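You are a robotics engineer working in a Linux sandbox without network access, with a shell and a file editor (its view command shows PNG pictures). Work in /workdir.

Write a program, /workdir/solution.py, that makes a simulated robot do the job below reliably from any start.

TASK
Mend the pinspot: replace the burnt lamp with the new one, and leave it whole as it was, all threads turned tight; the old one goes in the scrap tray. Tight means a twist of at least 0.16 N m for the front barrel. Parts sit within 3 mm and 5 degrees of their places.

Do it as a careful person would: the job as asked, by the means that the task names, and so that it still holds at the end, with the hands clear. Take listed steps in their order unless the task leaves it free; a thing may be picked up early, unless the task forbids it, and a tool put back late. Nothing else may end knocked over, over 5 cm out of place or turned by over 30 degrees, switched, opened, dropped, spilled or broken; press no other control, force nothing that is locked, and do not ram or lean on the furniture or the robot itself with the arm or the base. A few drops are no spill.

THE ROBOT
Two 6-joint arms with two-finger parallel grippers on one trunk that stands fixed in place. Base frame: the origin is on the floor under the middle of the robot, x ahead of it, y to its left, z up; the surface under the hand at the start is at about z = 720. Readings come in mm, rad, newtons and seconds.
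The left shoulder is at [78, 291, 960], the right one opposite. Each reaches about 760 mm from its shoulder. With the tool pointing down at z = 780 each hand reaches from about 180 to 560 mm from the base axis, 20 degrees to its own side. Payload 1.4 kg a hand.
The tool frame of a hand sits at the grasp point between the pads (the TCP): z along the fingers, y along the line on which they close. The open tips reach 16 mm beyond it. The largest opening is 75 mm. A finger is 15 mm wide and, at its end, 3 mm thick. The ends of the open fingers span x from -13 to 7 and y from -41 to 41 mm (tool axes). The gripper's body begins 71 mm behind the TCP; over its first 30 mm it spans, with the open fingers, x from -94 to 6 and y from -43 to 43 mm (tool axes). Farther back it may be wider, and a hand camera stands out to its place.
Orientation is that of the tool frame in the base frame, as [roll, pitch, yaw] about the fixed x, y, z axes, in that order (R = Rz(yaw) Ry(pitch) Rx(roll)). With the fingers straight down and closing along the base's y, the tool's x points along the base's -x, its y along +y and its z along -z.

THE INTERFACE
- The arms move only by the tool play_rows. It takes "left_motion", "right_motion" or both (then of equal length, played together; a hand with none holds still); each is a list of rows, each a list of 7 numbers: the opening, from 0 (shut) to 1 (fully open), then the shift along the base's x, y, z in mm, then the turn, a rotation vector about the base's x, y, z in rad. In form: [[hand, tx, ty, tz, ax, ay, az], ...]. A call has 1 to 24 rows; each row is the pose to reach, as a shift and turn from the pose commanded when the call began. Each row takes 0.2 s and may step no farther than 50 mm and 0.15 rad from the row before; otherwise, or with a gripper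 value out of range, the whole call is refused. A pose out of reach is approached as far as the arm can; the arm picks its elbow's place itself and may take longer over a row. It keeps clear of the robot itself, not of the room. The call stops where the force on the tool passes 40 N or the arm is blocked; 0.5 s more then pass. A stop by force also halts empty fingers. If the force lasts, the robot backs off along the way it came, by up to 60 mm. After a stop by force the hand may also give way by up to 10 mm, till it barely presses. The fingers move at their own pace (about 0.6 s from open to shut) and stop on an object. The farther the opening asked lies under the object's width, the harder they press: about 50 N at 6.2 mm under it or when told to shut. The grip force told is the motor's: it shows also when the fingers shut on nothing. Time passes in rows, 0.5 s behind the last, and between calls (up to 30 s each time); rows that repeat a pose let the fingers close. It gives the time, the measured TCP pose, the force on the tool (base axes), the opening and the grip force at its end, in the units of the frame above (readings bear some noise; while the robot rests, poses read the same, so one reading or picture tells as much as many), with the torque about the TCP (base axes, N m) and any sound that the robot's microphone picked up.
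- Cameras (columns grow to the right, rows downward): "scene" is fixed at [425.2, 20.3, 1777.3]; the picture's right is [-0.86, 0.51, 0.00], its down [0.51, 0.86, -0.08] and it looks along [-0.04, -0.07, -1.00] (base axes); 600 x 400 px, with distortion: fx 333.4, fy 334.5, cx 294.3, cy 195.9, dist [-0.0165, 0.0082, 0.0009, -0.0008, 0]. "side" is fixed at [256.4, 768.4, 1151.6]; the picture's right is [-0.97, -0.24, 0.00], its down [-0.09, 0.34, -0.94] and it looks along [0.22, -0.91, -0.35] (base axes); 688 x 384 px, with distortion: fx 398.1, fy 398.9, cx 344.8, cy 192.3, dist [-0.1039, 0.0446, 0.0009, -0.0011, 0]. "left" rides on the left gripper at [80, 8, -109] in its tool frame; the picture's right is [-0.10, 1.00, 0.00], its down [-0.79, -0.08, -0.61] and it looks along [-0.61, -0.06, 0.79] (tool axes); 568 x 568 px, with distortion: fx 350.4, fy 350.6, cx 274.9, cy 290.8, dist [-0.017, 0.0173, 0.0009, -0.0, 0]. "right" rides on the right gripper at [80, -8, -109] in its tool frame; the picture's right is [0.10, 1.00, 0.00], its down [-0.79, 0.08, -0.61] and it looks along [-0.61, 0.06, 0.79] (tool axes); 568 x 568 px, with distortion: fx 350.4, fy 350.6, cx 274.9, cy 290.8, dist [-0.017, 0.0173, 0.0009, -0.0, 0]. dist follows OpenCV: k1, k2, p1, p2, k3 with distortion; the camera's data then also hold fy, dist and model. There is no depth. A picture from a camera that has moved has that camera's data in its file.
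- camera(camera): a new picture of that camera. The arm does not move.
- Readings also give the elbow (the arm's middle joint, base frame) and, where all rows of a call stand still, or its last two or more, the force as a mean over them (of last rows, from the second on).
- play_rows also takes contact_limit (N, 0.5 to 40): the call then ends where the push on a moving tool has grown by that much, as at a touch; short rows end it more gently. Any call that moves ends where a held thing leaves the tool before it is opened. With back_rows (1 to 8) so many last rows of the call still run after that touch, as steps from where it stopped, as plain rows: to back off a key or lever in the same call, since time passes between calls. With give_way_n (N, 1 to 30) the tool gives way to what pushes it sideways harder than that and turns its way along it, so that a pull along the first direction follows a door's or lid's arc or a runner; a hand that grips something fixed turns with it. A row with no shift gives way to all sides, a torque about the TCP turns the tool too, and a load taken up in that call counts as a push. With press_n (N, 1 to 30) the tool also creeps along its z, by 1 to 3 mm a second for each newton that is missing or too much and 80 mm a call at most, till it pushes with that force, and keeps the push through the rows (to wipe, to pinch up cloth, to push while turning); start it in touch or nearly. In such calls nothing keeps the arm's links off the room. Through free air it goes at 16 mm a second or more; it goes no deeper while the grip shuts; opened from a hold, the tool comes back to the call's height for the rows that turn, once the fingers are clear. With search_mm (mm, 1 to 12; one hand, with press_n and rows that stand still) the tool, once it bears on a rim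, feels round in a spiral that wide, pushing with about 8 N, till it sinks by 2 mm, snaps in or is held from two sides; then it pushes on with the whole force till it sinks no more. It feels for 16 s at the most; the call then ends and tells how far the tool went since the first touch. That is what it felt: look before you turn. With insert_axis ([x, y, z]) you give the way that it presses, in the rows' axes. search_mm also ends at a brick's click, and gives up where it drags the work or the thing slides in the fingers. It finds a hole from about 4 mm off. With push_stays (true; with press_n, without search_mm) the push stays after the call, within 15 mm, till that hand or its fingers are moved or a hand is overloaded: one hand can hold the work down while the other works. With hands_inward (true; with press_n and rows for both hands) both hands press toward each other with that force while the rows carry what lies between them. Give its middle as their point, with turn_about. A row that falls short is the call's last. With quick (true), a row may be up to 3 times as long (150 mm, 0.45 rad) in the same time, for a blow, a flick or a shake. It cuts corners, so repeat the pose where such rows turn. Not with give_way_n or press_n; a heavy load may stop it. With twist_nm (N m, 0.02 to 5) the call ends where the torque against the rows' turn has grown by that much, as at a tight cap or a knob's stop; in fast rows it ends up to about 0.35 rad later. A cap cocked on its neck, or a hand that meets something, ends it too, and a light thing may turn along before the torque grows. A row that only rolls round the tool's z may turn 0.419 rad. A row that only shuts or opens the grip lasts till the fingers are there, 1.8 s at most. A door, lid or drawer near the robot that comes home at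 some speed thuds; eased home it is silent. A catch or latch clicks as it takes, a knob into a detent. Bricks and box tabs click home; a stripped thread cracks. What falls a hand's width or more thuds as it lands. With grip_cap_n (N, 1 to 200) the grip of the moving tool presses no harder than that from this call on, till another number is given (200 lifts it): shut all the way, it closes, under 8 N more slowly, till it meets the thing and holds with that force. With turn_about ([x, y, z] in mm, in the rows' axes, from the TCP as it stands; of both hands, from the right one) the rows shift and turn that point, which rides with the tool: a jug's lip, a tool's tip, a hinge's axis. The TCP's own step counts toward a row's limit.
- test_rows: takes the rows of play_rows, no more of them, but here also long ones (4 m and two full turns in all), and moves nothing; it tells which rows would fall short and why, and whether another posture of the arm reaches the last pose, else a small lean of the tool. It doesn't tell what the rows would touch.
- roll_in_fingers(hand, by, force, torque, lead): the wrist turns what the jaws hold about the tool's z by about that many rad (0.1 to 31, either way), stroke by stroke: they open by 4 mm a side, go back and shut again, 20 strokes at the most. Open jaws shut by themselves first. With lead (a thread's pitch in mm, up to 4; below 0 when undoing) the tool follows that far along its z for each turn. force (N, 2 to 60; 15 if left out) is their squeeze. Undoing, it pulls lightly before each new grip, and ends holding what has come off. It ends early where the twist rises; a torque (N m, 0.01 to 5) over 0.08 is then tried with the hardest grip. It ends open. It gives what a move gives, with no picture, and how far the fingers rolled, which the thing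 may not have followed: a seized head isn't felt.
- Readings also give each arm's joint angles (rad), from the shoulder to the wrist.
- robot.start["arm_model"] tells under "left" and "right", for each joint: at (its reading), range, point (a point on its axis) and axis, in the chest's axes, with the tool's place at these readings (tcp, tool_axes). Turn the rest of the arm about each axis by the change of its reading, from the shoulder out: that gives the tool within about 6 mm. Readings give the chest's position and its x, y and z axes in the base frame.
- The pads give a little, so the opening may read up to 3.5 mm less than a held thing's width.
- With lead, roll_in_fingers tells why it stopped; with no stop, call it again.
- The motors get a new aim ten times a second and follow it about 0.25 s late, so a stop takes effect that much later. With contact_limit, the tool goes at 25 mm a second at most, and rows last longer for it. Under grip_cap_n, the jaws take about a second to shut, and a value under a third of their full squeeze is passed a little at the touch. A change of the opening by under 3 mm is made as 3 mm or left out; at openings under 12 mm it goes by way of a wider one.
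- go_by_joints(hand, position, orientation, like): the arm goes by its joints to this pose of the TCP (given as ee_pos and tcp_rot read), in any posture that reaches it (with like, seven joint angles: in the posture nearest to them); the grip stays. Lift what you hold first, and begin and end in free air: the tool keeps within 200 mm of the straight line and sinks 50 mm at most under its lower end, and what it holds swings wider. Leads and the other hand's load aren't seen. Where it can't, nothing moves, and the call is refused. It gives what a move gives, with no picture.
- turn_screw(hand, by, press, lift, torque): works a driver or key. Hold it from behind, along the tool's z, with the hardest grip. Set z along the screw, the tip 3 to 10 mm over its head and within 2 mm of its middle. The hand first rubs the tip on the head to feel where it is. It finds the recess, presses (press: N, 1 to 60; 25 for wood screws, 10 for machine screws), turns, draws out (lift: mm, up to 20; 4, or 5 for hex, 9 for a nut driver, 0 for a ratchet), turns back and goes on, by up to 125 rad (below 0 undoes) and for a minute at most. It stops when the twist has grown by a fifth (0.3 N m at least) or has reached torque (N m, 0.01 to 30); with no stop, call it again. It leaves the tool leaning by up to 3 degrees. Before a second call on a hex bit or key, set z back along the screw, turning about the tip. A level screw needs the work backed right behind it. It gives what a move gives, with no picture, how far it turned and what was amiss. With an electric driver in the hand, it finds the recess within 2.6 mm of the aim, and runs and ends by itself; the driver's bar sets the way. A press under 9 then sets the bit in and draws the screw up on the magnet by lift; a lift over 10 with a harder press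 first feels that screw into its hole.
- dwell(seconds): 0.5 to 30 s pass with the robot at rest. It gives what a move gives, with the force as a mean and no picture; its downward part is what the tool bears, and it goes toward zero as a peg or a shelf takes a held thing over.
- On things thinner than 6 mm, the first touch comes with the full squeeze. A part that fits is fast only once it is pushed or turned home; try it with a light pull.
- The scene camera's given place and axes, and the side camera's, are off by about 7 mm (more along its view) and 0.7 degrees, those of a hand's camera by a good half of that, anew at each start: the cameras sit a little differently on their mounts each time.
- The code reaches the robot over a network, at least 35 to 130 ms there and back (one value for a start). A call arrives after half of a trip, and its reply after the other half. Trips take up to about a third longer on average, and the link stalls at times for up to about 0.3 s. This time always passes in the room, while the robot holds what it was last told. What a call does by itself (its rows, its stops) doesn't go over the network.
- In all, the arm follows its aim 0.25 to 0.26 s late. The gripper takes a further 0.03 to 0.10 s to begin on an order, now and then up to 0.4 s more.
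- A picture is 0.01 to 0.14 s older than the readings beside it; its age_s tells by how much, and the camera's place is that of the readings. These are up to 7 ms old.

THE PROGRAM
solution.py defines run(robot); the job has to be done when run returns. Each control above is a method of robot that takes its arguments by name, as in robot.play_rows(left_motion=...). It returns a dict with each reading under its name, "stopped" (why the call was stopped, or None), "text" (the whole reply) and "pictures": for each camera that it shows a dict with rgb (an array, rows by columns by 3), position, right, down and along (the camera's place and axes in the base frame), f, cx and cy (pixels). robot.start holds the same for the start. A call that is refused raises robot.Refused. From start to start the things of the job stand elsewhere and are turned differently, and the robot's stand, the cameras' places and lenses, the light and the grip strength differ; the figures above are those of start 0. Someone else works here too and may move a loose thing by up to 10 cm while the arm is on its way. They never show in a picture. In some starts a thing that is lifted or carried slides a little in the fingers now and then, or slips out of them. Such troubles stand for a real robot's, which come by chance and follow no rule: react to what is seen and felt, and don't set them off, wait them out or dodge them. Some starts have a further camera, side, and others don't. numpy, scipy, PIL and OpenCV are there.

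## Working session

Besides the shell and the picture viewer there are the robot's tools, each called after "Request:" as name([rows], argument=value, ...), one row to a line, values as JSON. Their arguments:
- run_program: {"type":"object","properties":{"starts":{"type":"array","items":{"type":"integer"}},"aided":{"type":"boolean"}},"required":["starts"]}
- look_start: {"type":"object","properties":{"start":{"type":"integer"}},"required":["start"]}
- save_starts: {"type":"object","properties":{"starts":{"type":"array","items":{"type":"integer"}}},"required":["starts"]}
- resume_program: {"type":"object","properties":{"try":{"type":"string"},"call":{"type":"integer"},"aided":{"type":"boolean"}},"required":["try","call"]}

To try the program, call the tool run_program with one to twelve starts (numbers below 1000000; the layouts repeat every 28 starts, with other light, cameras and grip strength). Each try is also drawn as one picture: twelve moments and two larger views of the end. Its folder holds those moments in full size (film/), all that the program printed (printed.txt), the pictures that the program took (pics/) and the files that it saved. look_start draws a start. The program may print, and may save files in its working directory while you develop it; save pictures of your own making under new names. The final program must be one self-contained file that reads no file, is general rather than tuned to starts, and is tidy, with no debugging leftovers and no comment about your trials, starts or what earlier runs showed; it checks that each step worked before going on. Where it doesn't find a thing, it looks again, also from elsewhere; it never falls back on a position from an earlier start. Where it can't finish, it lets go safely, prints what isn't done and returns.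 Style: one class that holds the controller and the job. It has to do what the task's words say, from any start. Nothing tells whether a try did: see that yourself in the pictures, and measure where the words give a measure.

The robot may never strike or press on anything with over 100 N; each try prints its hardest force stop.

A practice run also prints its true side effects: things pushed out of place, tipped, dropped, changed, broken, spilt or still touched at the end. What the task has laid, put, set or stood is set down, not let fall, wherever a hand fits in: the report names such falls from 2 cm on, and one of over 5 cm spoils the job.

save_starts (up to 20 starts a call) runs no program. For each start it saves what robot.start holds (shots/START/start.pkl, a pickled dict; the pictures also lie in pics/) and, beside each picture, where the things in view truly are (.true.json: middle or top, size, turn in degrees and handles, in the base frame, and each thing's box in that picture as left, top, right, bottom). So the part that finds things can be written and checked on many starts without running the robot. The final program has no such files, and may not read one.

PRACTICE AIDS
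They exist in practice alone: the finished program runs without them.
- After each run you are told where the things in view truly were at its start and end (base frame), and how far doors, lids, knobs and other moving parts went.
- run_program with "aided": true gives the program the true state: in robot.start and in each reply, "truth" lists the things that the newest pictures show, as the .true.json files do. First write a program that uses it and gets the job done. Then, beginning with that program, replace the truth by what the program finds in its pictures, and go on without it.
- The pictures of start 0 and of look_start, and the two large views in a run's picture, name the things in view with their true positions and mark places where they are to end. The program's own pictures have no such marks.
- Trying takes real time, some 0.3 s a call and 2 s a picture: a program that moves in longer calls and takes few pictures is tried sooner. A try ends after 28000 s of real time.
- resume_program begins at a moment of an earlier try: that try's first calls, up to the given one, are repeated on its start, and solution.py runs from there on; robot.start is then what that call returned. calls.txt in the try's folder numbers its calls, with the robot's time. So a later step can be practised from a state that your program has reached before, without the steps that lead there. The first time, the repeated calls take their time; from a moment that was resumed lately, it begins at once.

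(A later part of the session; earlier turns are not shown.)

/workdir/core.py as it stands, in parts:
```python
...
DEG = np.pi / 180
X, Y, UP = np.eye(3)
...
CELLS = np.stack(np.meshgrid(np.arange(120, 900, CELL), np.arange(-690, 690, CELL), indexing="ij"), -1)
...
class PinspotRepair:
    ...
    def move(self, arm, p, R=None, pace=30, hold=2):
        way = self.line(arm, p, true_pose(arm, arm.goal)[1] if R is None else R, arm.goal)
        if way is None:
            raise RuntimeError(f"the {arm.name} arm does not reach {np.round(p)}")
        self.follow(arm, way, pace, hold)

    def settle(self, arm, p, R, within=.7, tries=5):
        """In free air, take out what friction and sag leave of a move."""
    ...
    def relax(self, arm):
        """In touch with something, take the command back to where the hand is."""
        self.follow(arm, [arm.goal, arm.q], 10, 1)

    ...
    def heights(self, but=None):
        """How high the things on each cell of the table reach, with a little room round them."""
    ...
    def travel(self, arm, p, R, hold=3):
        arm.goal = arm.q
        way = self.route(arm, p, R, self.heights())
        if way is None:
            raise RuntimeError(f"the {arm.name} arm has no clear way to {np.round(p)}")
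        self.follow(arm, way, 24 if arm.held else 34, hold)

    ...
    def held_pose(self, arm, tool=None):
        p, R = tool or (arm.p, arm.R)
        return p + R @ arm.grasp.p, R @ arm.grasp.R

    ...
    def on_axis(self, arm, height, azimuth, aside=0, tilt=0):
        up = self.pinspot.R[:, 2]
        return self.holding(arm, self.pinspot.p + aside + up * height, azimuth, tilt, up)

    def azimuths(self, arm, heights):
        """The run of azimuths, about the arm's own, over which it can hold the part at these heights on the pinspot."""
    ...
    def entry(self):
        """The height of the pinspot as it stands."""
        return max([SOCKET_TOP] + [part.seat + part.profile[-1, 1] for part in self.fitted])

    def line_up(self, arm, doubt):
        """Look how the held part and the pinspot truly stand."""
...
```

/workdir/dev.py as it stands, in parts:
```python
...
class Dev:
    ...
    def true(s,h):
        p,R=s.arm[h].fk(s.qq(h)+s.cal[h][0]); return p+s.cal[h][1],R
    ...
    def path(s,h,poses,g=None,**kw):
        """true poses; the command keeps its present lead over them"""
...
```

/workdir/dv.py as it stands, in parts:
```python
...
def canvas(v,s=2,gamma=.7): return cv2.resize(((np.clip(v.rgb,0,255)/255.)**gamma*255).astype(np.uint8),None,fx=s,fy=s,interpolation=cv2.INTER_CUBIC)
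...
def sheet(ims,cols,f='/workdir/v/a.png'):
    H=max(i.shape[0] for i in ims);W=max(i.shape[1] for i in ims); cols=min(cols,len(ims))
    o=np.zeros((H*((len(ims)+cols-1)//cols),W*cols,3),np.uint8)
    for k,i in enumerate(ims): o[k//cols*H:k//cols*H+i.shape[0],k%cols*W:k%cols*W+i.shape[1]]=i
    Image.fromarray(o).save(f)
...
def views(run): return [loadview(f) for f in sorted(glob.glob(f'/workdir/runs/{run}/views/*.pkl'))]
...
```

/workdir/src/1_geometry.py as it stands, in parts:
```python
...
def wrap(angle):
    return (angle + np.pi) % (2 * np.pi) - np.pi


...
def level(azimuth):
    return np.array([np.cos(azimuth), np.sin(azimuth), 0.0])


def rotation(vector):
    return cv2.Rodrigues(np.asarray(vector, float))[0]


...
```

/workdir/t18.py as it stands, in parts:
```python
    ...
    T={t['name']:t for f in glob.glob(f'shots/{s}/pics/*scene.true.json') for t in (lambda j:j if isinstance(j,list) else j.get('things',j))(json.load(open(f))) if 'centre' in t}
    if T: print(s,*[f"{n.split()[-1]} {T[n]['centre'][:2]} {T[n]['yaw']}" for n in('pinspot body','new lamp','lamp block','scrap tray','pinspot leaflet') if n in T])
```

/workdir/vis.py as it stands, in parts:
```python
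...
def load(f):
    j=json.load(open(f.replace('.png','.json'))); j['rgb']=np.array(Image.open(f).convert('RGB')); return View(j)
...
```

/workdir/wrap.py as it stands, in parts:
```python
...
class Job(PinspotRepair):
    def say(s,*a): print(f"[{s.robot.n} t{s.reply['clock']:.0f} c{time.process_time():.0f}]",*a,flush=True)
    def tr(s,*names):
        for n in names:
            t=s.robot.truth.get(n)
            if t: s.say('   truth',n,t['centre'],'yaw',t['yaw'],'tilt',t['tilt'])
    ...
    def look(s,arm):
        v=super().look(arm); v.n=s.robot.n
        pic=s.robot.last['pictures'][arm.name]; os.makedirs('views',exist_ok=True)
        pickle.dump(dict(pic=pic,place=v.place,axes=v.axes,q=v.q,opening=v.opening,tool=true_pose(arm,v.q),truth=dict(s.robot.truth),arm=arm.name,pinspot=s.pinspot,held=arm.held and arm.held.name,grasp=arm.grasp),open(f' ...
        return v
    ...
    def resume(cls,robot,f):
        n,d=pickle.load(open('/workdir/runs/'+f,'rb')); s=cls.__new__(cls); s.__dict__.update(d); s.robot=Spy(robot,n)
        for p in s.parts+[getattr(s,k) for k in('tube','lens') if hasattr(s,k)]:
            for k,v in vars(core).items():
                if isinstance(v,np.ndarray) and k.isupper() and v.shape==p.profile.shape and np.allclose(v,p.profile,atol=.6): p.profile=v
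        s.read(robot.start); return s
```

```bash
cd /workdir; for s in 1 4 19; do echo == $s; grep -v "^  File\|^    " runs/030_start$s/log.txt | cut -c1-200; done; cat runs/030_start0/printed.txt | head -30
```

```text
== 1
[33 t58 c6] left ready [ 0.1 -0.1  0.4 -0.5  1.5  2.3] [2.4 1.5 0.9 1.3 0.6 0.6 0.9] [459.5 -18.9 720. ]
[37 t66 c7] state ['burnt lamp', 'lens tube', 'front barrel'] held [None, None] scrapped False tight False
[68 t122 c12] right ready [ 0.9 -0.2  0.2  0.8  0.3  4.2] [1.4 1.4 1.1 1.3 1.1 1.8 1.1] [459.5 -18.9 720. ]
[68 t122 c12] state ['burnt lamp', 'lens tube', 'front barrel'] held [None, None] scrapped False tight False
[82 t152 c13]   pull 1.3 [-3.1 -1.1 -8.8] 55.8
[91 t173 c13]   pull 1.2 [-5.7 -2.7 -9.7] 54.2
[100 t195 c13]   pull 1.3 [-5.7 -1.8 -9.8] 55.0
[109 t216 c13]   pull 1.7 [-0.7  0.9 -7.3] 55.4
[117 t237 c13]   pull 1.0 [-4.5 -0.9 -9.1] 53.8
[126 t259 c13]   pull 1.1 [-4.3 -0.6 -8.7] 55.4
[135 t281 c13]   pull 1.1 [ -4.5  -1.  -10. ] 55.4
[143 t302 c13]   pull 1.2 [ -3.    0.7 -10.3] 53.8
[152 t324 c13]   pull 13.4 [-0.2  0.3 -2. ] 55.8
[154 t329 c14] state ['burnt lamp', 'lens tube'] held [None, 'front barrel'] scrapped False tight False
[162 t346 c14] state ['burnt lamp', 'lens tube'] held [None, None] scrapped False tight False
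Traceback (most recent call last):
RuntimeError: the right arm has no clear way to [437. -33. 874.]
== 4
[33 t57 c6] left ready [ 0.2 -0.4  0.7 -0.4  0.9  0.2] [1.1 1.9 1.5 1.7 1.2 1.2 0.6] [355.3  29.9 720. ]
[37 t66 c7] state ['burnt lamp', 'lens tube', 'front barrel'] held [None, None] scrapped False tight False
[68 t120 c12] right ready [-0.7  0.1  0.1 -3.   0.3  0.6] [1.3 1.4 1.6 1.9 1.8 2.3 1.3] [355.3  29.9 720. ]
[68 t120 c12] state ['burnt lamp', 'lens tube', 'front barrel'] held [None, None] scrapped False tight False
[81 t148 c13]   pull 0.8 [-6.6 -4.3 -9. ] 54.0
[89 t168 c13]   pull 0.7 [-3.4 -1.4 -9.1] 55.5
[98 t190 c13]   pull 0.9 [-4.1 -1.7 -9.3] 55.1
[107 t212 c13]   pull 0.7 [ -1.2  -0.3 -10.7] 54.0
[116 t234 c13]   pull 0.4 [ -1.9  -1.3 -10.2] 55.4
[125 t255 c13]   pull 0.2 [-2.3 -0.3 -9.3] 55.1
[134 t278 c14]   pull 0.6 [-1.8  0.3 -9.2] 54.0
[143 t300 c14]   pull 0.9 [ -1.1   0.8 -10.2] 55.4
[152 t321 c14]   pull 14.9 [-0.5  0.3 -1.9] 55.4
[154 t326 c14] state ['burnt lamp', 'lens tube'] held [None, 'front barrel'] scrapped False tight False
[163 t345 c15] state ['burnt lamp', 'lens tube'] held [None, None] scrapped False tight False
[171 t362 c15] state ['burnt lamp'] held [None, 'lens tube'] scrapped False tight False
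[180 t380 c16] state ['burnt lamp'] held [None, None] scrapped False tight False
[190 t399 c16]   unplug 0.3 [ 0.3  0.3 -3.8] 33.1
[191 t402 c16]   unplug 0.7 [-0.6 -1.5 -5.1] 33.1
[192 t404 c16]   unplug 1.2 [ 0.5  0.4 -8.1] 33.1
[193 t407 c16]   unplug 60.6 [ 0.1  0.5 -2.1] 33.1
[195 t410 c16] state [] held [None, 'burnt lamp'] scrapped False tight False
[210 t442 c18] state [] held [None, None] scrapped True tight False
[227 t480 c20] state [] held [None, None] scrapped True tight False
[239 t506 c20] state [] held ['new lamp', None] scrapped True tight False
[242 t514 c20]   line up [  3.1   1.7 102.9] grasp 0.7 [27.6  0.9 35.3] [-38.4  -1.3 -42.5] pin 0.75 88 [353.5  26.9 720.4] [ 0.3 -0.2]
[244 t516 c20]   line up [ 0.8  1.1 94.2] grasp 0.76 [28.7  1.5 33.2] [-39.8  -2.4 -41.1] pin 0.84 103 [353.2  27.2 720.2] [ 0.3 -0.3]
[249 t523 c20]   before [ 0.7 -0.7  7.2]
[250 t526 c20]   canted [ 0.2 -0.7 -3.3] [0.4 0.6 0.2]
[251 t529 c20]   straight [  1.5  -0.8 -10.9] [ 0.6 -1.7 -0.2]
[252 t530 c20]   slide 0 [ 1.3 -1.9  2.6] [-0.7  0.9  3.3]
[253 t533 c20]   plug 61.6 [-1.8  2.3  6.8] 33.1 False
[254 t536 c20]   plug 60.6 [-1.8  1.   8.3] 33.1 False
[255 t539 c20]   plug 59.1 [-0.5  0.1 12. ] 33.1 False
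[256 t542 c20]   plug 57.6 [-1.2  0.7 15.3] 33.1 False
[257 t544 c20]   plug 54.3 [-1.2  0.5 19.6] 33.1 True
[259 t550 c20]   pull 1.1 [ 2.6 -2.8 -9.1] 33.1
[263 t556 c21]   seated 0.78 60 0.6
[263 t556 c21] state ['new lamp'] held [None, None] scrapped True tight False
Traceback (most recent call last):
RuntimeError: the lens tube is not where it was
== 19
[33 t63 c7] left ready [ 0.1 -0.1  0.6  1.2 -0.7 -0. ] [0.9 1.6 1.6 0.9 1.4 1.4 0.7] [ 496.6 -126.7  720. ]
[37 t70 c8] state ['burnt lamp', 'lens tube', 'front barrel'] held [None, None] scrapped False tight False
[68 t125 c13] right ready [-0.9  0.   0.2 -2.2 -1.4 -1.8] [0.9 0.8 0.7 1.  1.2 1.7 0.9] [ 496.6 -126.7  720. ]
[68 t125 c13] state ['burnt lamp', 'lens tube', 'front barrel'] held [None, None] scrapped False tight False
[84 t157 c14]   pull 1.1 [-3.   0.3 -8.3] 53.7
[92 t177 c14]   pull 1.2 [-3.1 -0.3 -9.4] 54.8
[101 t198 c14]   pull 1.1 [-3.4  0.2 -7.5] 55.6
[109 t219 c14]   pull 1.0 [-4.9  0.3 -8.4] 53.7
[118 t241 c14]   pull 0.6 [-6.1  0.1 -9.3] 55.1
[126 t262 c14]   pull 0.7 [ -4.6  -0.7 -10.7] 55.4
[135 t283 c15]   pull 1.0 [-4.5 -0.3 -7.9] 53.7
[144 t305 c15]   pull 1.1 [ -5.   -0.6 -10.3] 55.4
[152 t325 c15]   pull 14.7 [ 0.1  0.4 -2. ] 55.4
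[154 t330 c15] state ['burnt lamp', 'lens tube'] held [None, 'front barrel'] scrapped False tight False
[162 t346 c15] state ['burnt lamp', 'lens tube'] held [None, None] scrapped False tight False
[170 t363 c16] state ['burnt lamp'] held [None, 'lens tube'] scrapped False tight False
[178 t378 c16] state ['burnt lamp'] held [None, None] scrapped False tight False
[188 t397 c16]   unplug 0.8 [-1.3 -0.1 -2.2] 33.2
[189 t400 c16]   unplug 1.4 [-0.7  0.3 -5.5] 33.2
[190 t402 c16]   unplug 2.0 [ 0.3  0.4 -7.6] 33.2
[191 t405 c16]   unplug 2.6 [ -0.8  -0.3 -10.7] 33.2
[192 t407 c16]   unplug 3.6 [  0.1  -0.8 -15.1] 33.2
[193 t410 c16]   unplug 127.2 [ 0.8 -0.2 -0.3] 33.2
[195 t414 c16] state [] held [None, 'burnt lamp'] scrapped False tight False
[206 t438 c18] state [] held [None, None] scrapped True tight False
[215 t458 c19] state [] held ['new lamp', None] scrapped True tight False
[218 t466 c19]   line up [  6.2   0.6 105.9] grasp 0.58 [25.4 -0.4 39.2] [-41.    0.2 -40. ] pin 0.8 94 [ 495.9 -127.8  721.3] [ 0.3 -0.1]
[220 t469 c19]   line up [ 2.7 -5.7 91.3] grasp 0.77 [23.2 -0.4 40.4] [-37.    0.4 -43.8] pin 0.8 101 [ 495.6 -127.6  721.4] [ 0.3 -0.2]
Traceback (most recent call last):
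RuntimeError: the left arm does not reach [ 497. -129.  851.]
FAILED RuntimeError('the front barrel sticks on its way down')
```

View /workdir/runs/030_start0/film.png

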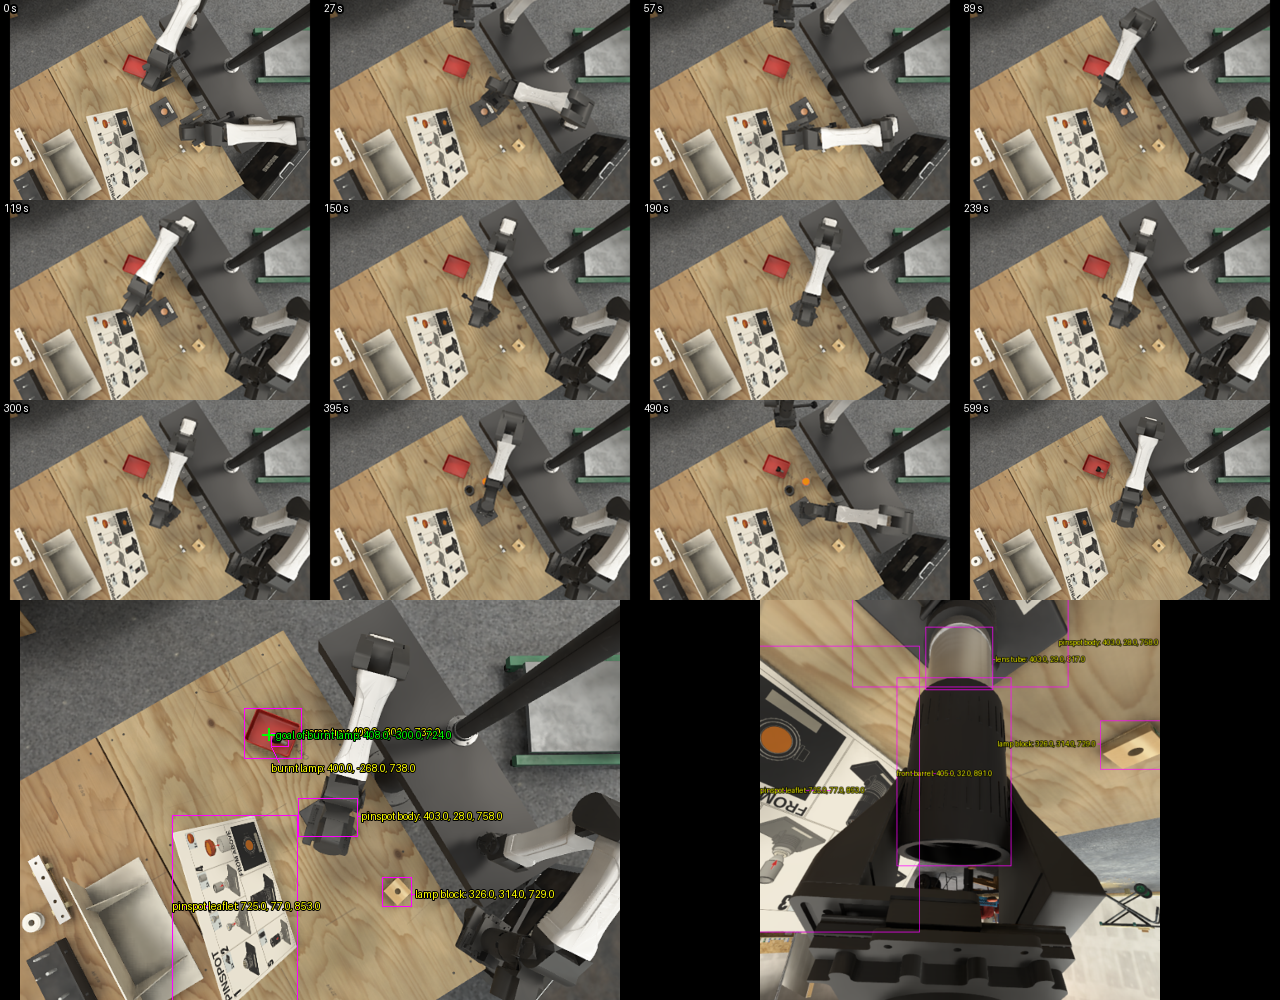

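View /workdir/runs/030_start1/film.png

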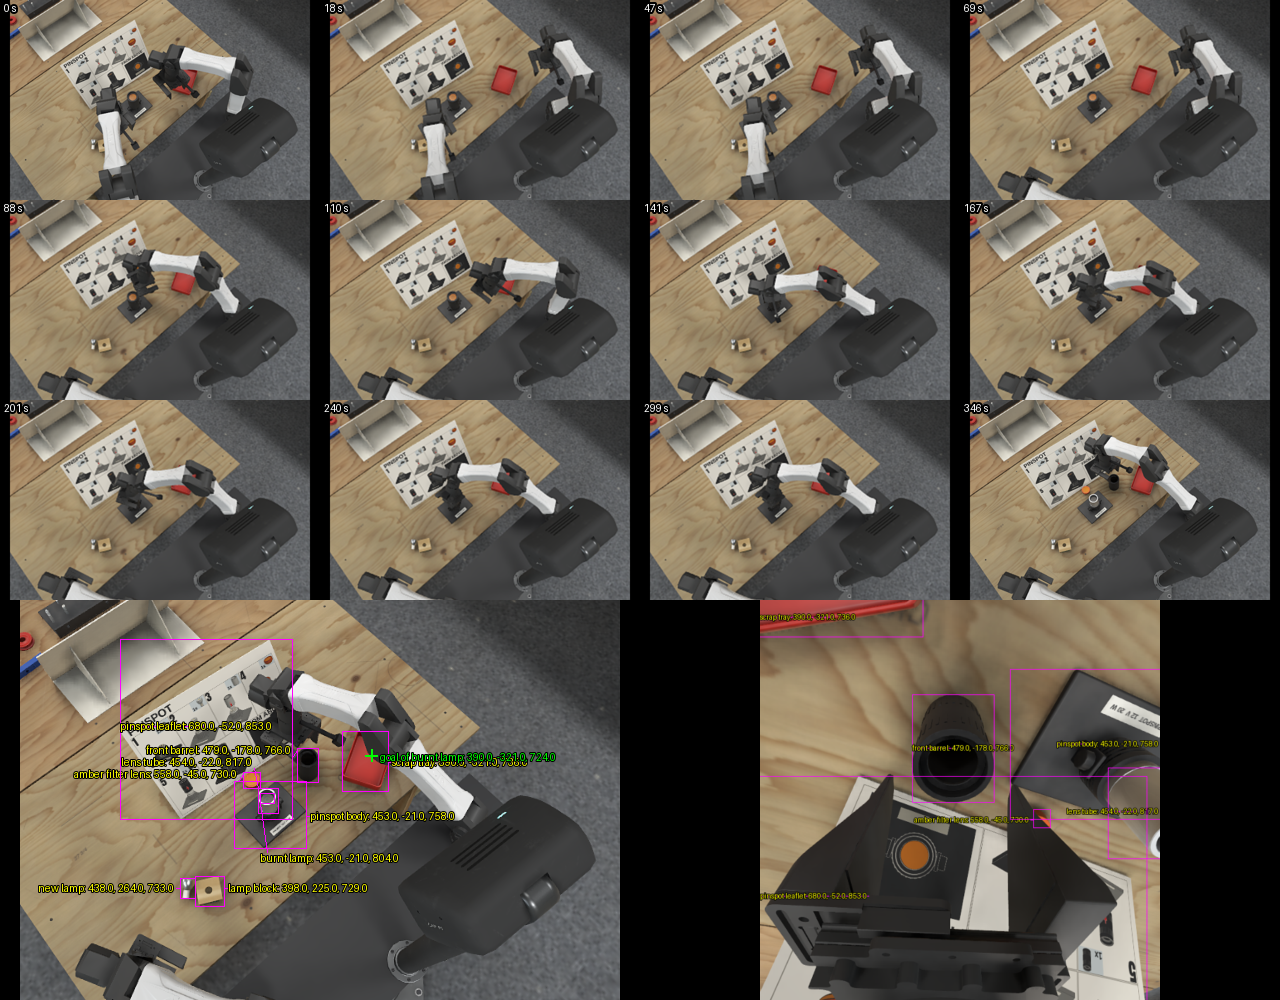

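```bash
cd /workdir; sed -n 145,175p runs/030_start1/calls.txt | cut -c1-200; ls runs/030_start1/views runs/030_start1/film; cat runs/030_start1/printed.txt; grep -n heard runs/030_start*/log.txt
```

```text
145 304.9 s play_rows
146 308.1 s play_rows
147 311.7 s play_rows
148 313.1 s play_rows
149 314.6 s play_rows
150 317.9 s play_rows
151 321.4 s play_rows
152 323.6 s play_rows
153 325.4 s play_rows
154 329.0 s play_rows
155 334.8 s play_rows
156 334.9 s camera
157 338.0 s play_rows
158 340.8 s play_rows
159 342.2 s play_rows
160 343.2 s play_rows
161 346.0 s play_rows
162 346.1 s camera
runs/030_start1/film:
00_0s.png
01_18s.png
02_47s.png
03_69s.png
04_88s.png
05_110s.png
06_141s.png
07_167s.png
08_201s.png
09_240s.png
10_299s.png
11_346s.png

runs/030_start1/views:
003.pkl
005.pkl
007.pkl
009.pkl
011.pkl
013.pkl
015.pkl
017.pkl
019.pkl
021.pkl
023.pkl
025.pkl
027.pkl
029.pkl
031.pkl
033.pkl
035.pkl
037.pkl
040.pkl
042.pkl
044.pkl
046.pkl
048.pkl
050.pkl
052.pkl
054.pkl
056.pkl
058.pkl
060.pkl
062.pkl
064.pkl
066.pkl
068.pkl
070.pkl
156.pkl
162.pkl
FAILED RuntimeError('the right arm has no clear way to [437. -33. 874.]')
runs/030_start0/log.txt:21:     192 ['heard: pop'] ['heard']
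runs/030_start0/log.txt:35:     230 ['heard: snap'] ['heard']
runs/030_start1/log.txt:15:     155 ['heard: thud'] ['heard']
runs/030_start19/log.txt:23:     193 ['heard: pop'] ['heard']
runs/030_start4/log.txt:21:     193 ['heard: pop'] ['heard']
runs/030_start4/log.txt:37:     257 ['heard: snap'] ['heard']
```

```bash
cd /workdir; ls runs/030_start1/*.pkl; cat > solution.py <<'E'
import sys; sys.path.insert(0,'/workdir')
from wrap import *
def run(robot):
    out=sys.stdout; sys.stdout=open('log.txt','w',buffering=1)
    try:
        j=Job.resume(robot,'030_start1/state_154.pkl'); a=j.right
        j.say(j.held_pose(a)[0]-j.pinspot.p, j.held_pose(a)[1][:,2]/DEG, a.force)
        j.look(a); j.tr('front barrel','amber filter lens','lens tube','pinspot body')
        j.robot.camera(camera='scene'); j.tr('front barrel','amber filter lens','lens tube','pinspot body')
        j.move(a,a.p+UP*25,pace=8)
        j.look(a); j.tr('front barrel','amber filter lens','lens tube','pinspot body')
    except Exception as e: traceback.print_exc(file=sys.stdout); print('FAILED',repr(e),file=out)
E
```

```text
runs/030_start1/state_154.pkl
runs/030_start1/state_162.pkl
runs/030_start1/state_37.pkl
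runs/030_start1/state_68.pkl
```

Request:
resume_program(try="runs/030_start1", call=154, aided=true)

```text
start 1: the program ran to its end; ended at 332 s after 4 calls; force stops 0; side effects: ps barrel is still touched; picture: runs/031_start1/film.png
truly, at the start (base frame, mm): amber filter lens middle [455.0, -20.0, 848.0], turned -90.0 degrees; new lamp middle [438.0, 264.0, 733.0], turned 97.0 degrees; front barrel middle [455.0, -20.0, 826.0], turned -90.0 degrees; scrap tray top [390.0, -321.0, 724.0], turned -61.0 degrees; lamp block middle [398.0, 225.0, 729.0], turned -118.0 degrees; pinspot body middle [455.0, -20.0, 758.0], turned -90.0 degrees; scrap tray middle [390.0, -321.0, 736.0], turned -61.0 degrees; pinspot leaflet middle [679.0, -52.0, 853.0], turned -94.0 degrees
truly, at the end (base frame, mm): lens tube middle [454.0, -21.0, 817.0], turned -88.0 degrees; amber filter lens middle [455.0, -21.0, 848.0], turned -86.0 degrees; new lamp middle [438.0, 264.0, 733.0], turned 97.0 degrees; front barrel middle [458.0, -19.0, 935.0], turned -1.0 degrees; scrap tray top [390.0, -321.0, 724.0], turned -61.0 degrees; pinspot body middle [453.0, -21.0, 758.0], turned -89.0 degrees; pinspot leaflet middle [679.0, -52.0, 853.0], turned -94.0 degrees; lamp block middle [398.0, 225.0, 729.0], turned -118.0 degrees; scrap tray middle [390.0, -321.0, 736.0], turned -61.0 degrees
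```

```bash
cd /workdir; cat runs/031_start1/log.txt; cat > t22.py <<'E'
from dv import *
vs=views('031_start1')
sheet([canvas(v,1)[::-1,::-1] for v in vs]+[canvas(v,1)[::-1,::-1] for v in views('030_start1')[-2:]],2)
E
python t22.py
```

```text
[154 t329 c1] [  0.3   1.6 157.7] [ 0.3 -0.1 57.3] [-3.  -0.9 -1.8]
[155 t329 c1]    truth front barrel [456.0, -20.0, 904.0] yaw -1.0 tilt 1
[155 t329 c1]    truth amber filter lens [455.0, -21.0, 849.0] yaw -86.0 tilt 4
[155 t329 c1]    truth lens tube [454.0, -21.0, 818.0] yaw -88.0 tilt 0
[155 t329 c1]    truth pinspot body [453.0, -21.0, 758.0] yaw -89.0 tilt 0
[156 t329 c1]    truth front barrel [456.0, -20.0, 904.0] yaw -1.0 tilt 1
[156 t329 c1]    truth amber filter lens [455.0, -21.0, 849.0] yaw -86.0 tilt 4
[156 t329 c1]    truth lens tube [454.0, -21.0, 818.0] yaw -88.0 tilt 0
[156 t329 c1]    truth pinspot body [453.0, -21.0, 758.0] yaw -89.0 tilt 0
[158 t332 c1]    truth front barrel [458.0, -19.0, 935.0] yaw -1.0 tilt 1
[158 t332 c1]    truth amber filter lens [455.0, -21.0, 848.0] yaw -86.0 tilt 0
[158 t332 c1]    truth lens tube [454.0, -21.0, 817.0] yaw -88.0 tilt 0
[158 t332 c1]    truth pinspot body [453.0, -21.0, 758.0] yaw -89.0 tilt 0
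```

View /workdir/v/a.png

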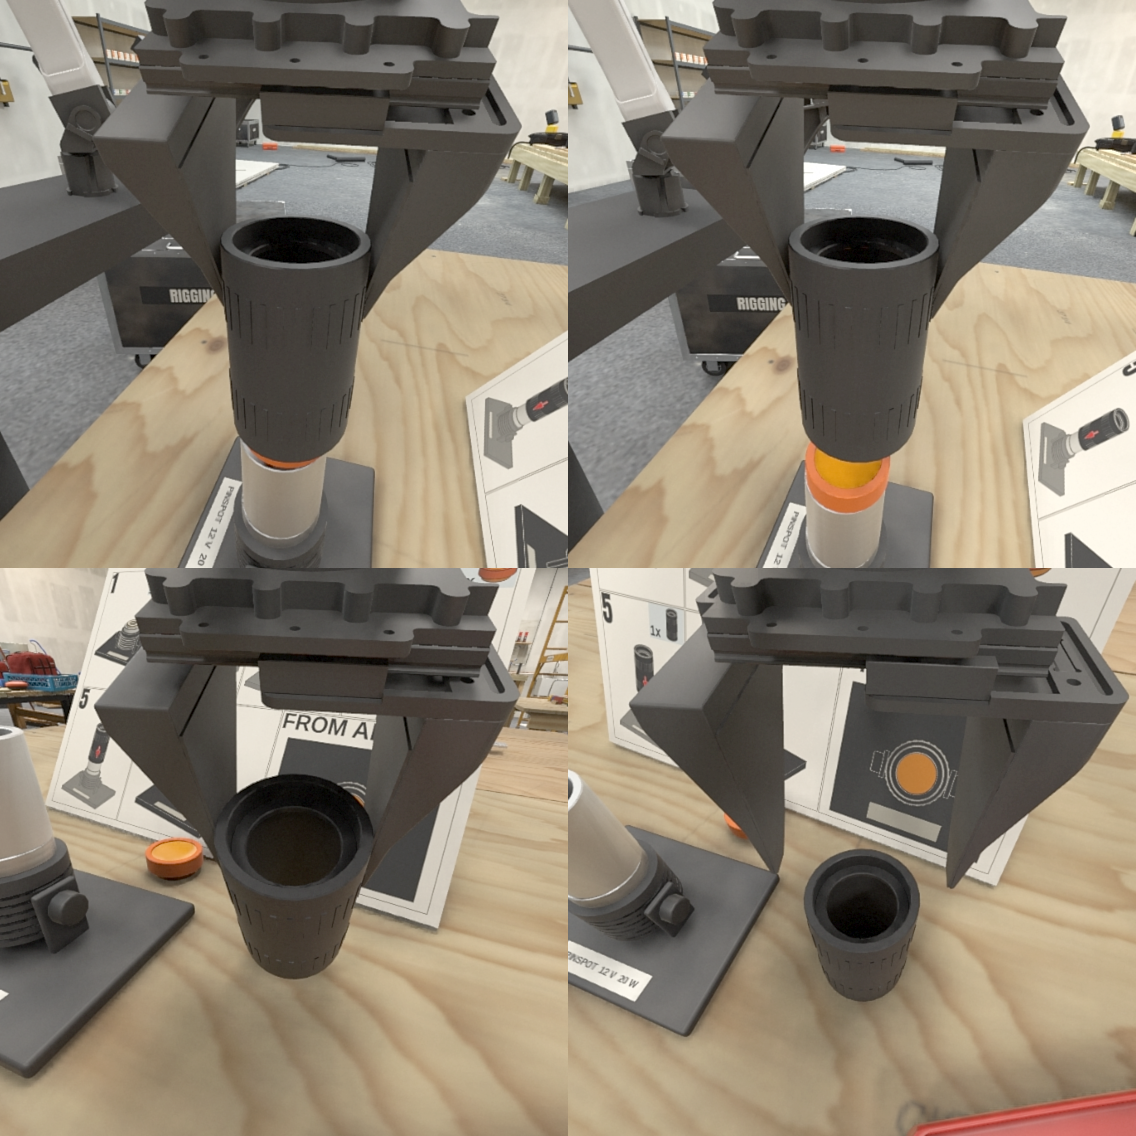

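```bash
cd /workdir; cat > t22.py <<'E'
from dv import *
import sys
for run in sys.argv[1:]:
    last={}
    for f in sorted(glob.glob(f'/workdir/runs/{run}/views/*.pkl')):
        d=pickle.load(open(f,'rb')); T=d['truth']
        ch=[]
        for k,t in T.items():
            c=(tuple(t['centre']),t['yaw'],t['tilt'])
            if last.get(k)!=c and k in last: ch.append(f"{k.split()[-1] if 'lamp' not in k else k} {np.array(c[0]).astype(int)} {c[1]:.0f} {c[2]}")
            last[k]=c
        if ch: print(f[-7:-4],d['arm'][0],d['tool'][0].round(0),d['held'],'|','; '.join(ch))
E
python t22.py 030_start4
```

```text
157 r [ 433. -152.  824.] front barrel | lens [353  28 848] -89 0; barrel [ 436 -149  821] -92 1; body [353  27 758] -88 0
163 r [ 434. -155.  821.] None | barrel [ 444 -149  766] -92 0
174 r [ 458. -261.  798.] lens tube | lens [ 461 -258  831] -133 1; tube [ 461 -258  800] -131 1
180 r [ 449. -264.  795.] None | lens [ 463 -259  778] -132 0; tube [ 462 -260  747] -131 0
197 r [ 219. -225.  884.] burnt lamp | burnt lamp [ 210 -229  873] -90 65
199 r [ 177. -246.  946.] burnt lamp | burnt lamp [ 168 -251  936] -89 67
201 r [ 302. -154.  949.] burnt lamp | burnt lamp [ 291 -156  939] -104 62
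203 r [ 256. -321.  948.] burnt lamp | burnt lamp [ 248 -319  937] -120 60
205 r [ 272. -200.  787.] burnt lamp | burnt lamp [ 276 -215  784] 5 101
213 l [392. 349. 805.] None | burnt lamp [ 282 -218  737] -21 75
222 l [421. 211. 786.] new lamp | new lamp [410 193 777] -56 76
230 l [434. 226. 810.] None | new lamp [412 191 733] -58 75; leaflet [586 120 853] -92 0
242 l [352.  34. 867.] new lamp | new lamp [354  32 846] 165 2; leaflet [594 118 853] -94 0
244 l [353.  30. 857.] new lamp | new lamp [354  29 837] 165 5
263 l [335.  47. 874.] None | new lamp [349  31 804] 165 0; body [349  31 758] -90 0
```

View /workdir/runs/030_start4/film.png

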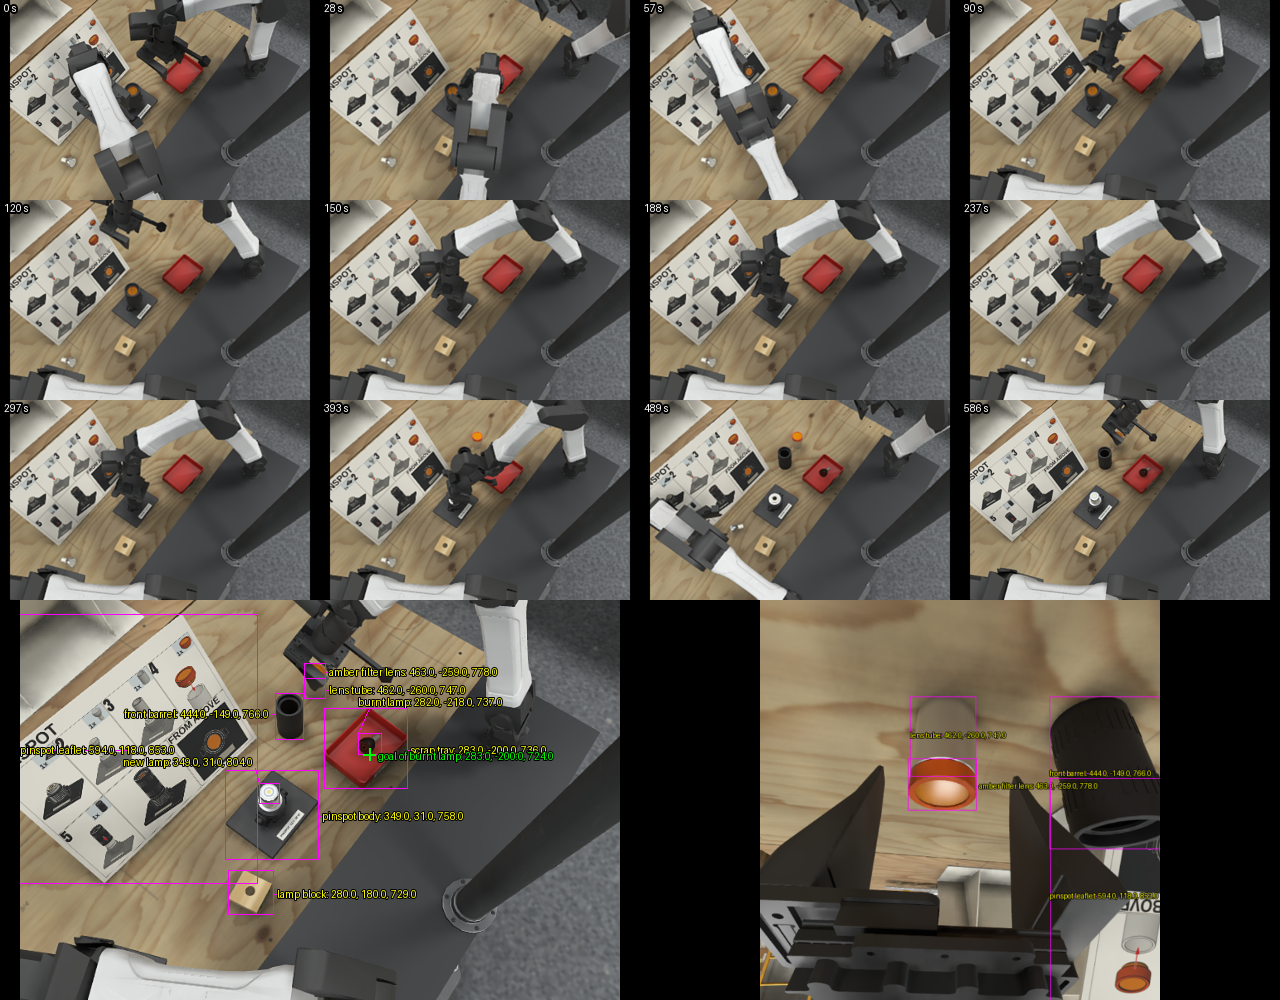

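```bash
cd /workdir; ls shots/4 shots/4/pics; python - <<'E'
import json,glob
for f in glob.glob('/workdir/shots/4/pics/*scene*.true.json'):
    for t in json.load(open(f)): print(t)
E
cat > t23.py <<'E'
from dv import *
import wrap
n,d=pickle.load(open('runs/030_start4/state_227.pkl','rb'))
j=wrap.Job.__new__(wrap.Job); j.__dict__.update(d)
h=j.heights()
im=np.dstack([np.clip(h,0,255),j.bare*100,0*h]).astype(np.uint8)
im=cv2.resize(im,None,fx=2,fy=2,interpolation=cv2.INTER_NEAREST)[::-1,::-1]
vs=[v for v in views('030_start4') if v.name in('222','227','230','213')]
sheet([im]+[canvas(v,1)[::-1,::-1] for v in vs],3)
for y in (0,100,200,300): 
    i=int((y+690)/3); print(y,[(int(CELLS[k,i,0]),int(h[k,i])) for k in range(110,160,5)])
print(j.pinspot.p)
E
python t23.py
```

```text
shots/4:
pics
start.pkl

shots/4/pics:
000_left.json
000_left.png
000_left.true.json
000_right.json
000_right.png
000_right.true.json
000_scene.json
000_scene.png
000_scene.true.json
000_side.json
000_side.png
000_side.true.json
time_s
things
0 [(450, 0), (465, 0), (480, 0), (495, 0), (510, 10), (525, 38), (540, 67), (555, 96), (570, 124), (585, 136)]
100 [(450, 0), (465, 0), (480, 0), (495, 0), (510, 10), (525, 38), (540, 67), (555, 96), (570, 124), (585, 153)]
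200 [(450, 0), (465, 0), (480, 0), (495, 0), (510, 4), (525, 33), (540, 61), (555, 90), (570, 118), (585, 147)]
300 [(450, 0), (465, 0), (480, 0), (495, 0), (510, 4), (525, 33), (540, 44), (555, 41), (570, 38), (585, 38)]
[352.8  29.  720.2]
```

View /workdir/v/a.png

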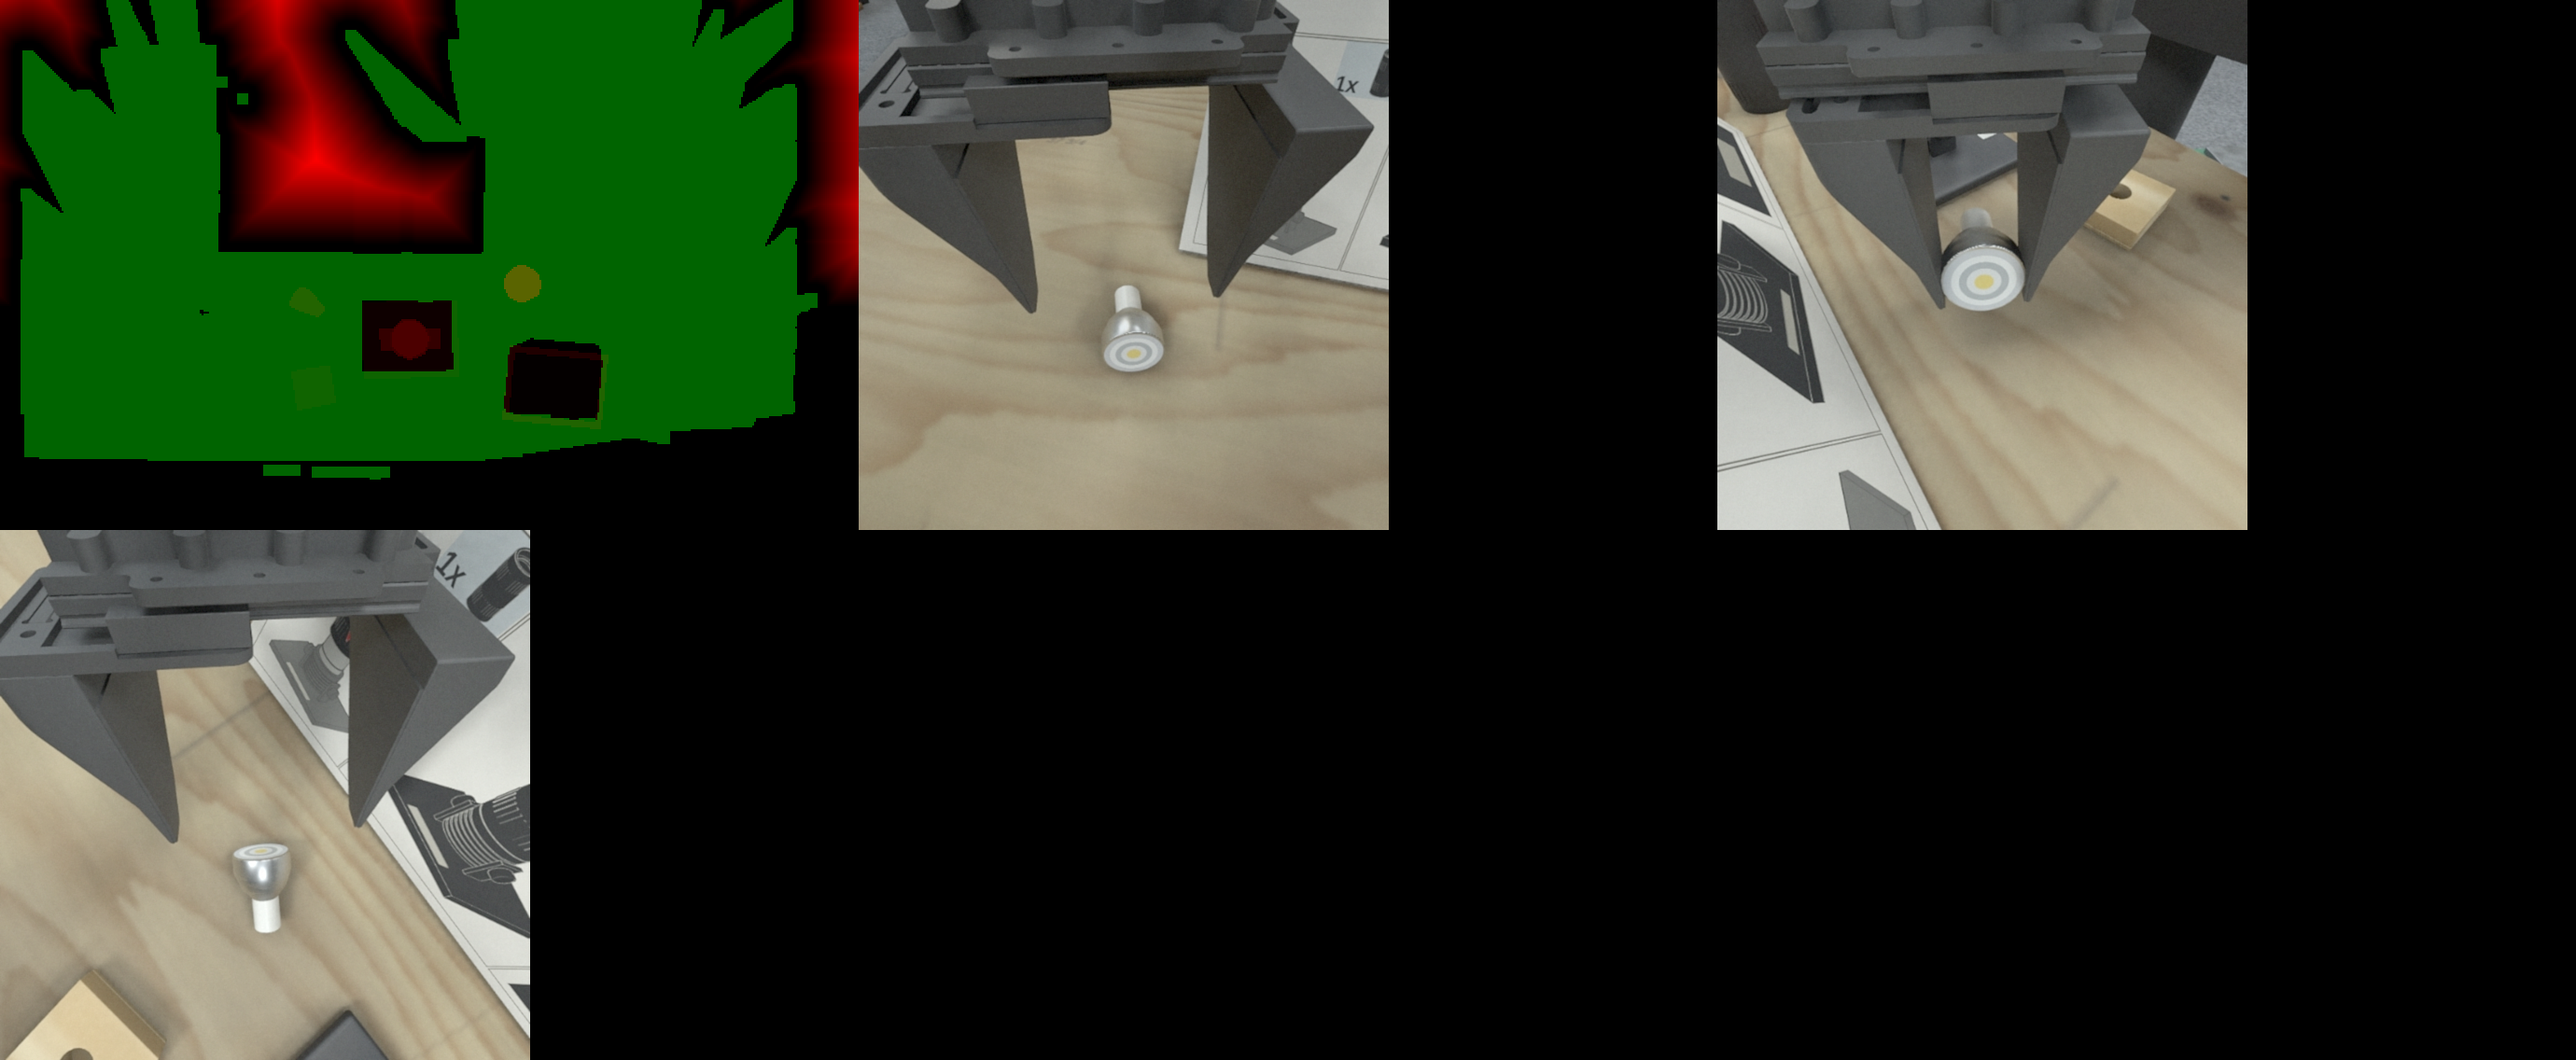

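```bash
cd /workdir; python - <<'E'
import json,glob
for s in range(28):
    T={}
    for f in glob.glob(f'/workdir/shots/{s}/pics/*.true.json'):
        for t in json.load(open(f))['things']:
            if 'centre' in t: T[t['name']]=t
    t=T.get('pinspot leaflet'); 
    if s==0: print(t)
    print(s,t['centre'],t['size'],t['yaw'],t['tilt'],'pin',T['pinspot body']['centre'][:2],'lamp',T['new lamp']['centre'][:2],T['new lamp']['yaw'],'tray',T['scrap tray']['centre'][:2])
E
```

```text
NoneTraceback (most recent call last):
  File "<stdin>", line 9, in <module>
TypeError: 'NoneType' object is not subscriptable
```

```bash
cd /workdir; python - <<'E'
import json,glob
for s in range(28):
    T={}
    for f in glob.glob(f'/workdir/shots/{s}/pics/*.true.json')+(glob.glob('/workdir/start0/pics/*.true.json') if s==0 else []):
        for t in json.load(open(f))['things']:
            if 'centre' in t: T[t['name']]=t
    t=T.get('pinspot leaflet'); 
    if s==1: print(t)
    if t: print(s,t['centre'],t['size'],t['yaw'],t.get('tilt'),'pin',T['pinspot body']['centre'][:2],'lamp',T['new lamp']['centre'][:2],T['new lamp']['yaw'],'tray',T['scrap tray']['centre'][:2])
    else: print(s,list(T))
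E
```

```text
0 ['amber filter lens', 'new lamp', 'front barrel', 'pinspot body', 'lamp block', 'scrap tray']
{'name': 'pinspot leaflet', 'centre': [679.0, -52.0, 853.0], 'size': [420.0, 193.0, 265.0], 'yaw': -94.0, 'tilt': 0, 'foot_top_z': [720.0, 985.0], 'box': [-24, 328, 302, 581]}
1 [679.0, -52.0, 853.0] [420.0, 193.0, 265.0] -94.0 0 pin [455.0, -20.0] lamp [438.0, 264.0] 97.0 tray [390.0, -321.0]
2 ['amber filter lens', 'new lamp', 'front barrel', 'scrap tray', 'lamp block', 'pinspot body']
3 ['amber filter lens', 'new lamp', 'front barrel', 'scrap tray', 'pinspot body', 'lamp block']
4 [577.0, 121.0, 853.0] [420.0, 193.0, 265.0] -90.0 0 pin [355.0, 30.0] lamp [411.0, 350.0] 86.0 tray [283.0, -200.0]
5 ['amber filter lens', 'new lamp', 'front barrel', 'scrap tray', 'pinspot body', 'lamp block']
6 ['amber filter lens', 'new lamp', 'front barrel', 'scrap tray', 'pinspot body', 'lamp block']
7 ['amber filter lens', 'new lamp', 'front barrel', 'scrap tray', 'pinspot body', 'lamp block']
8 ['amber filter lens', 'new lamp', 'front barrel', 'pinspot body', 'scrap tray', 'lamp block']
9 [579.0, -105.0, 853.0] [420.0, 193.0, 265.0] -82.0 0 pin [355.0, 30.0] lamp [497.0, 179.0] -151.0 tray [326.0, -274.0]
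10 ['amber filter lens', 'new lamp', 'front barrel', 'pinspot body', 'lamp block', 'scrap tray']
11 ['amber filter lens', 'new lamp', 'front barrel', 'pinspot body', 'scrap tray', 'lamp block']
12 ['amber filter lens', 'new lamp', 'front barrel', 'pinspot body', 'lamp block', 'scrap tray']
13 ['amber filter lens', 'new lamp', 'front barrel', 'pinspot body', 'scrap tray']
14 [683.0, -55.0, 853.0] [420.0, 193.0, 265.0] -95.0 0 pin [405.0, 30.0] lamp [407.0, 350.0] 129.0 tray [347.0, -256.0]
15 ['amber filter lens', 'new lamp', 'front barrel', 'pinspot body', 'scrap tray']
16 ['amber filter lens', 'new lamp', 'front barrel', 'lamp block', 'pinspot body', 'scrap tray']
17 ['amber filter lens', 'new lamp', 'front barrel', 'scrap tray', 'pinspot body', 'lamp block']
18 ['amber filter lens', 'new lamp', 'front barrel', 'pinspot body', 'scrap tray', 'lamp block']
19 ['amber filter lens', 'new lamp', 'front barrel', 'pinspot body', 'scrap tray']
20 [673.0, 157.0, 853.0] [420.0, 193.0, 265.0] -95.0 0 pin [455.0, 80.0] lamp [492.0, 310.0] 117.0 tray [397.0, -220.0]
21 ['amber filter lens', 'new lamp', 'front barrel', 'pinspot body', 'scrap tray']
22 ['amber filter lens', 'new lamp', 'front barrel', 'lamp block', 'pinspot body', 'scrap tray']
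23 ['amber filter lens', 'new lamp', 'front barrel', 'pinspot body', 'scrap tray', 'lamp block']
24 [617.0, 201.0, 853.0] [420.0, 193.0, 265.0] -85.0 0 pin [405.0, 80.0] lamp [411.0, 362.0] -139.0 tray [453.0, -183.0]
25 ['amber filter lens', 'new lamp', 'front barrel', 'pinspot body', 'scrap tray', 'lamp block']
26 ['amber filter lens', 'new lamp', 'front barrel', 'pinspot body', 'scrap tray', 'lamp block']
27 ['amber filter lens', 'new lamp', 'front barrel', 'lamp block', 'pinspot body']
```

```bash
cd /workdir; cat > solution.py <<'E'
import sys; sys.path.insert(0,'/workdir')
from wrap import *
def run(robot):
    out=sys.stdout; sys.stdout=open('log.txt','w',buffering=1)
    try:
        j=Job.resume(robot,'030_start0/state_270.pkl'); a=j.right; part=a.held; entry=j.entry()
        run=j.azimuths(a,(part.seat,entry+28)); az=run[len(run)//2]; F=rotation(UP*az)
        j.travel(a,*j.on_axis(a,entry+28,az)); j.line_up(a,5)
        def rep(n): j.say('   ',n,(j.held_pose(a)[0]-j.pinspot.p-UP*entry)@F,(j.held_pose(a)[1][:,2]@F)[:2]/DEG,a.force@F)
        for r,l in ((0,0),(0,0),(1.5,0),(-1.5,0),(0,1.5),(0,-1.5),(1.5,1.5),(-1.5,-1.5),(3,0),(0,2.5),(-3,0),(0,-2.5)):
            j.say('BIAS',r,l); b=F@[r,l,0]
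            a.goal=a.q; j.move(a,*j.on_axis(a,entry+18,az),8); j.line_up(a,1); j.tr('amber filter lens','lens tube')
            aside=b-level(az)*2.3
            j.settle(a,*j.on_axis(a,entry+7,az,aside,-8*DEG),.6); rep('before')
            a.goal=a.q
            j.move(a,*j.on_axis(a,entry-19,az,aside,-8*DEG),4); rep('canted')
            j.move(a,*j.on_axis(a,entry-24,az,b,-5*DEG),4); rep('centred')
            j.move(a,*j.on_axis(a,entry-32,az,b,0),4); rep('straight')
            j.relax(a); a.goal=a.q
            j.move(a,*j.on_axis(a,entry+22,az),8)
    except Exception as e: traceback.print_exc(file=sys.stdout); print('FAILED',repr(e),file=out)
E
```

```text
(no output)
```

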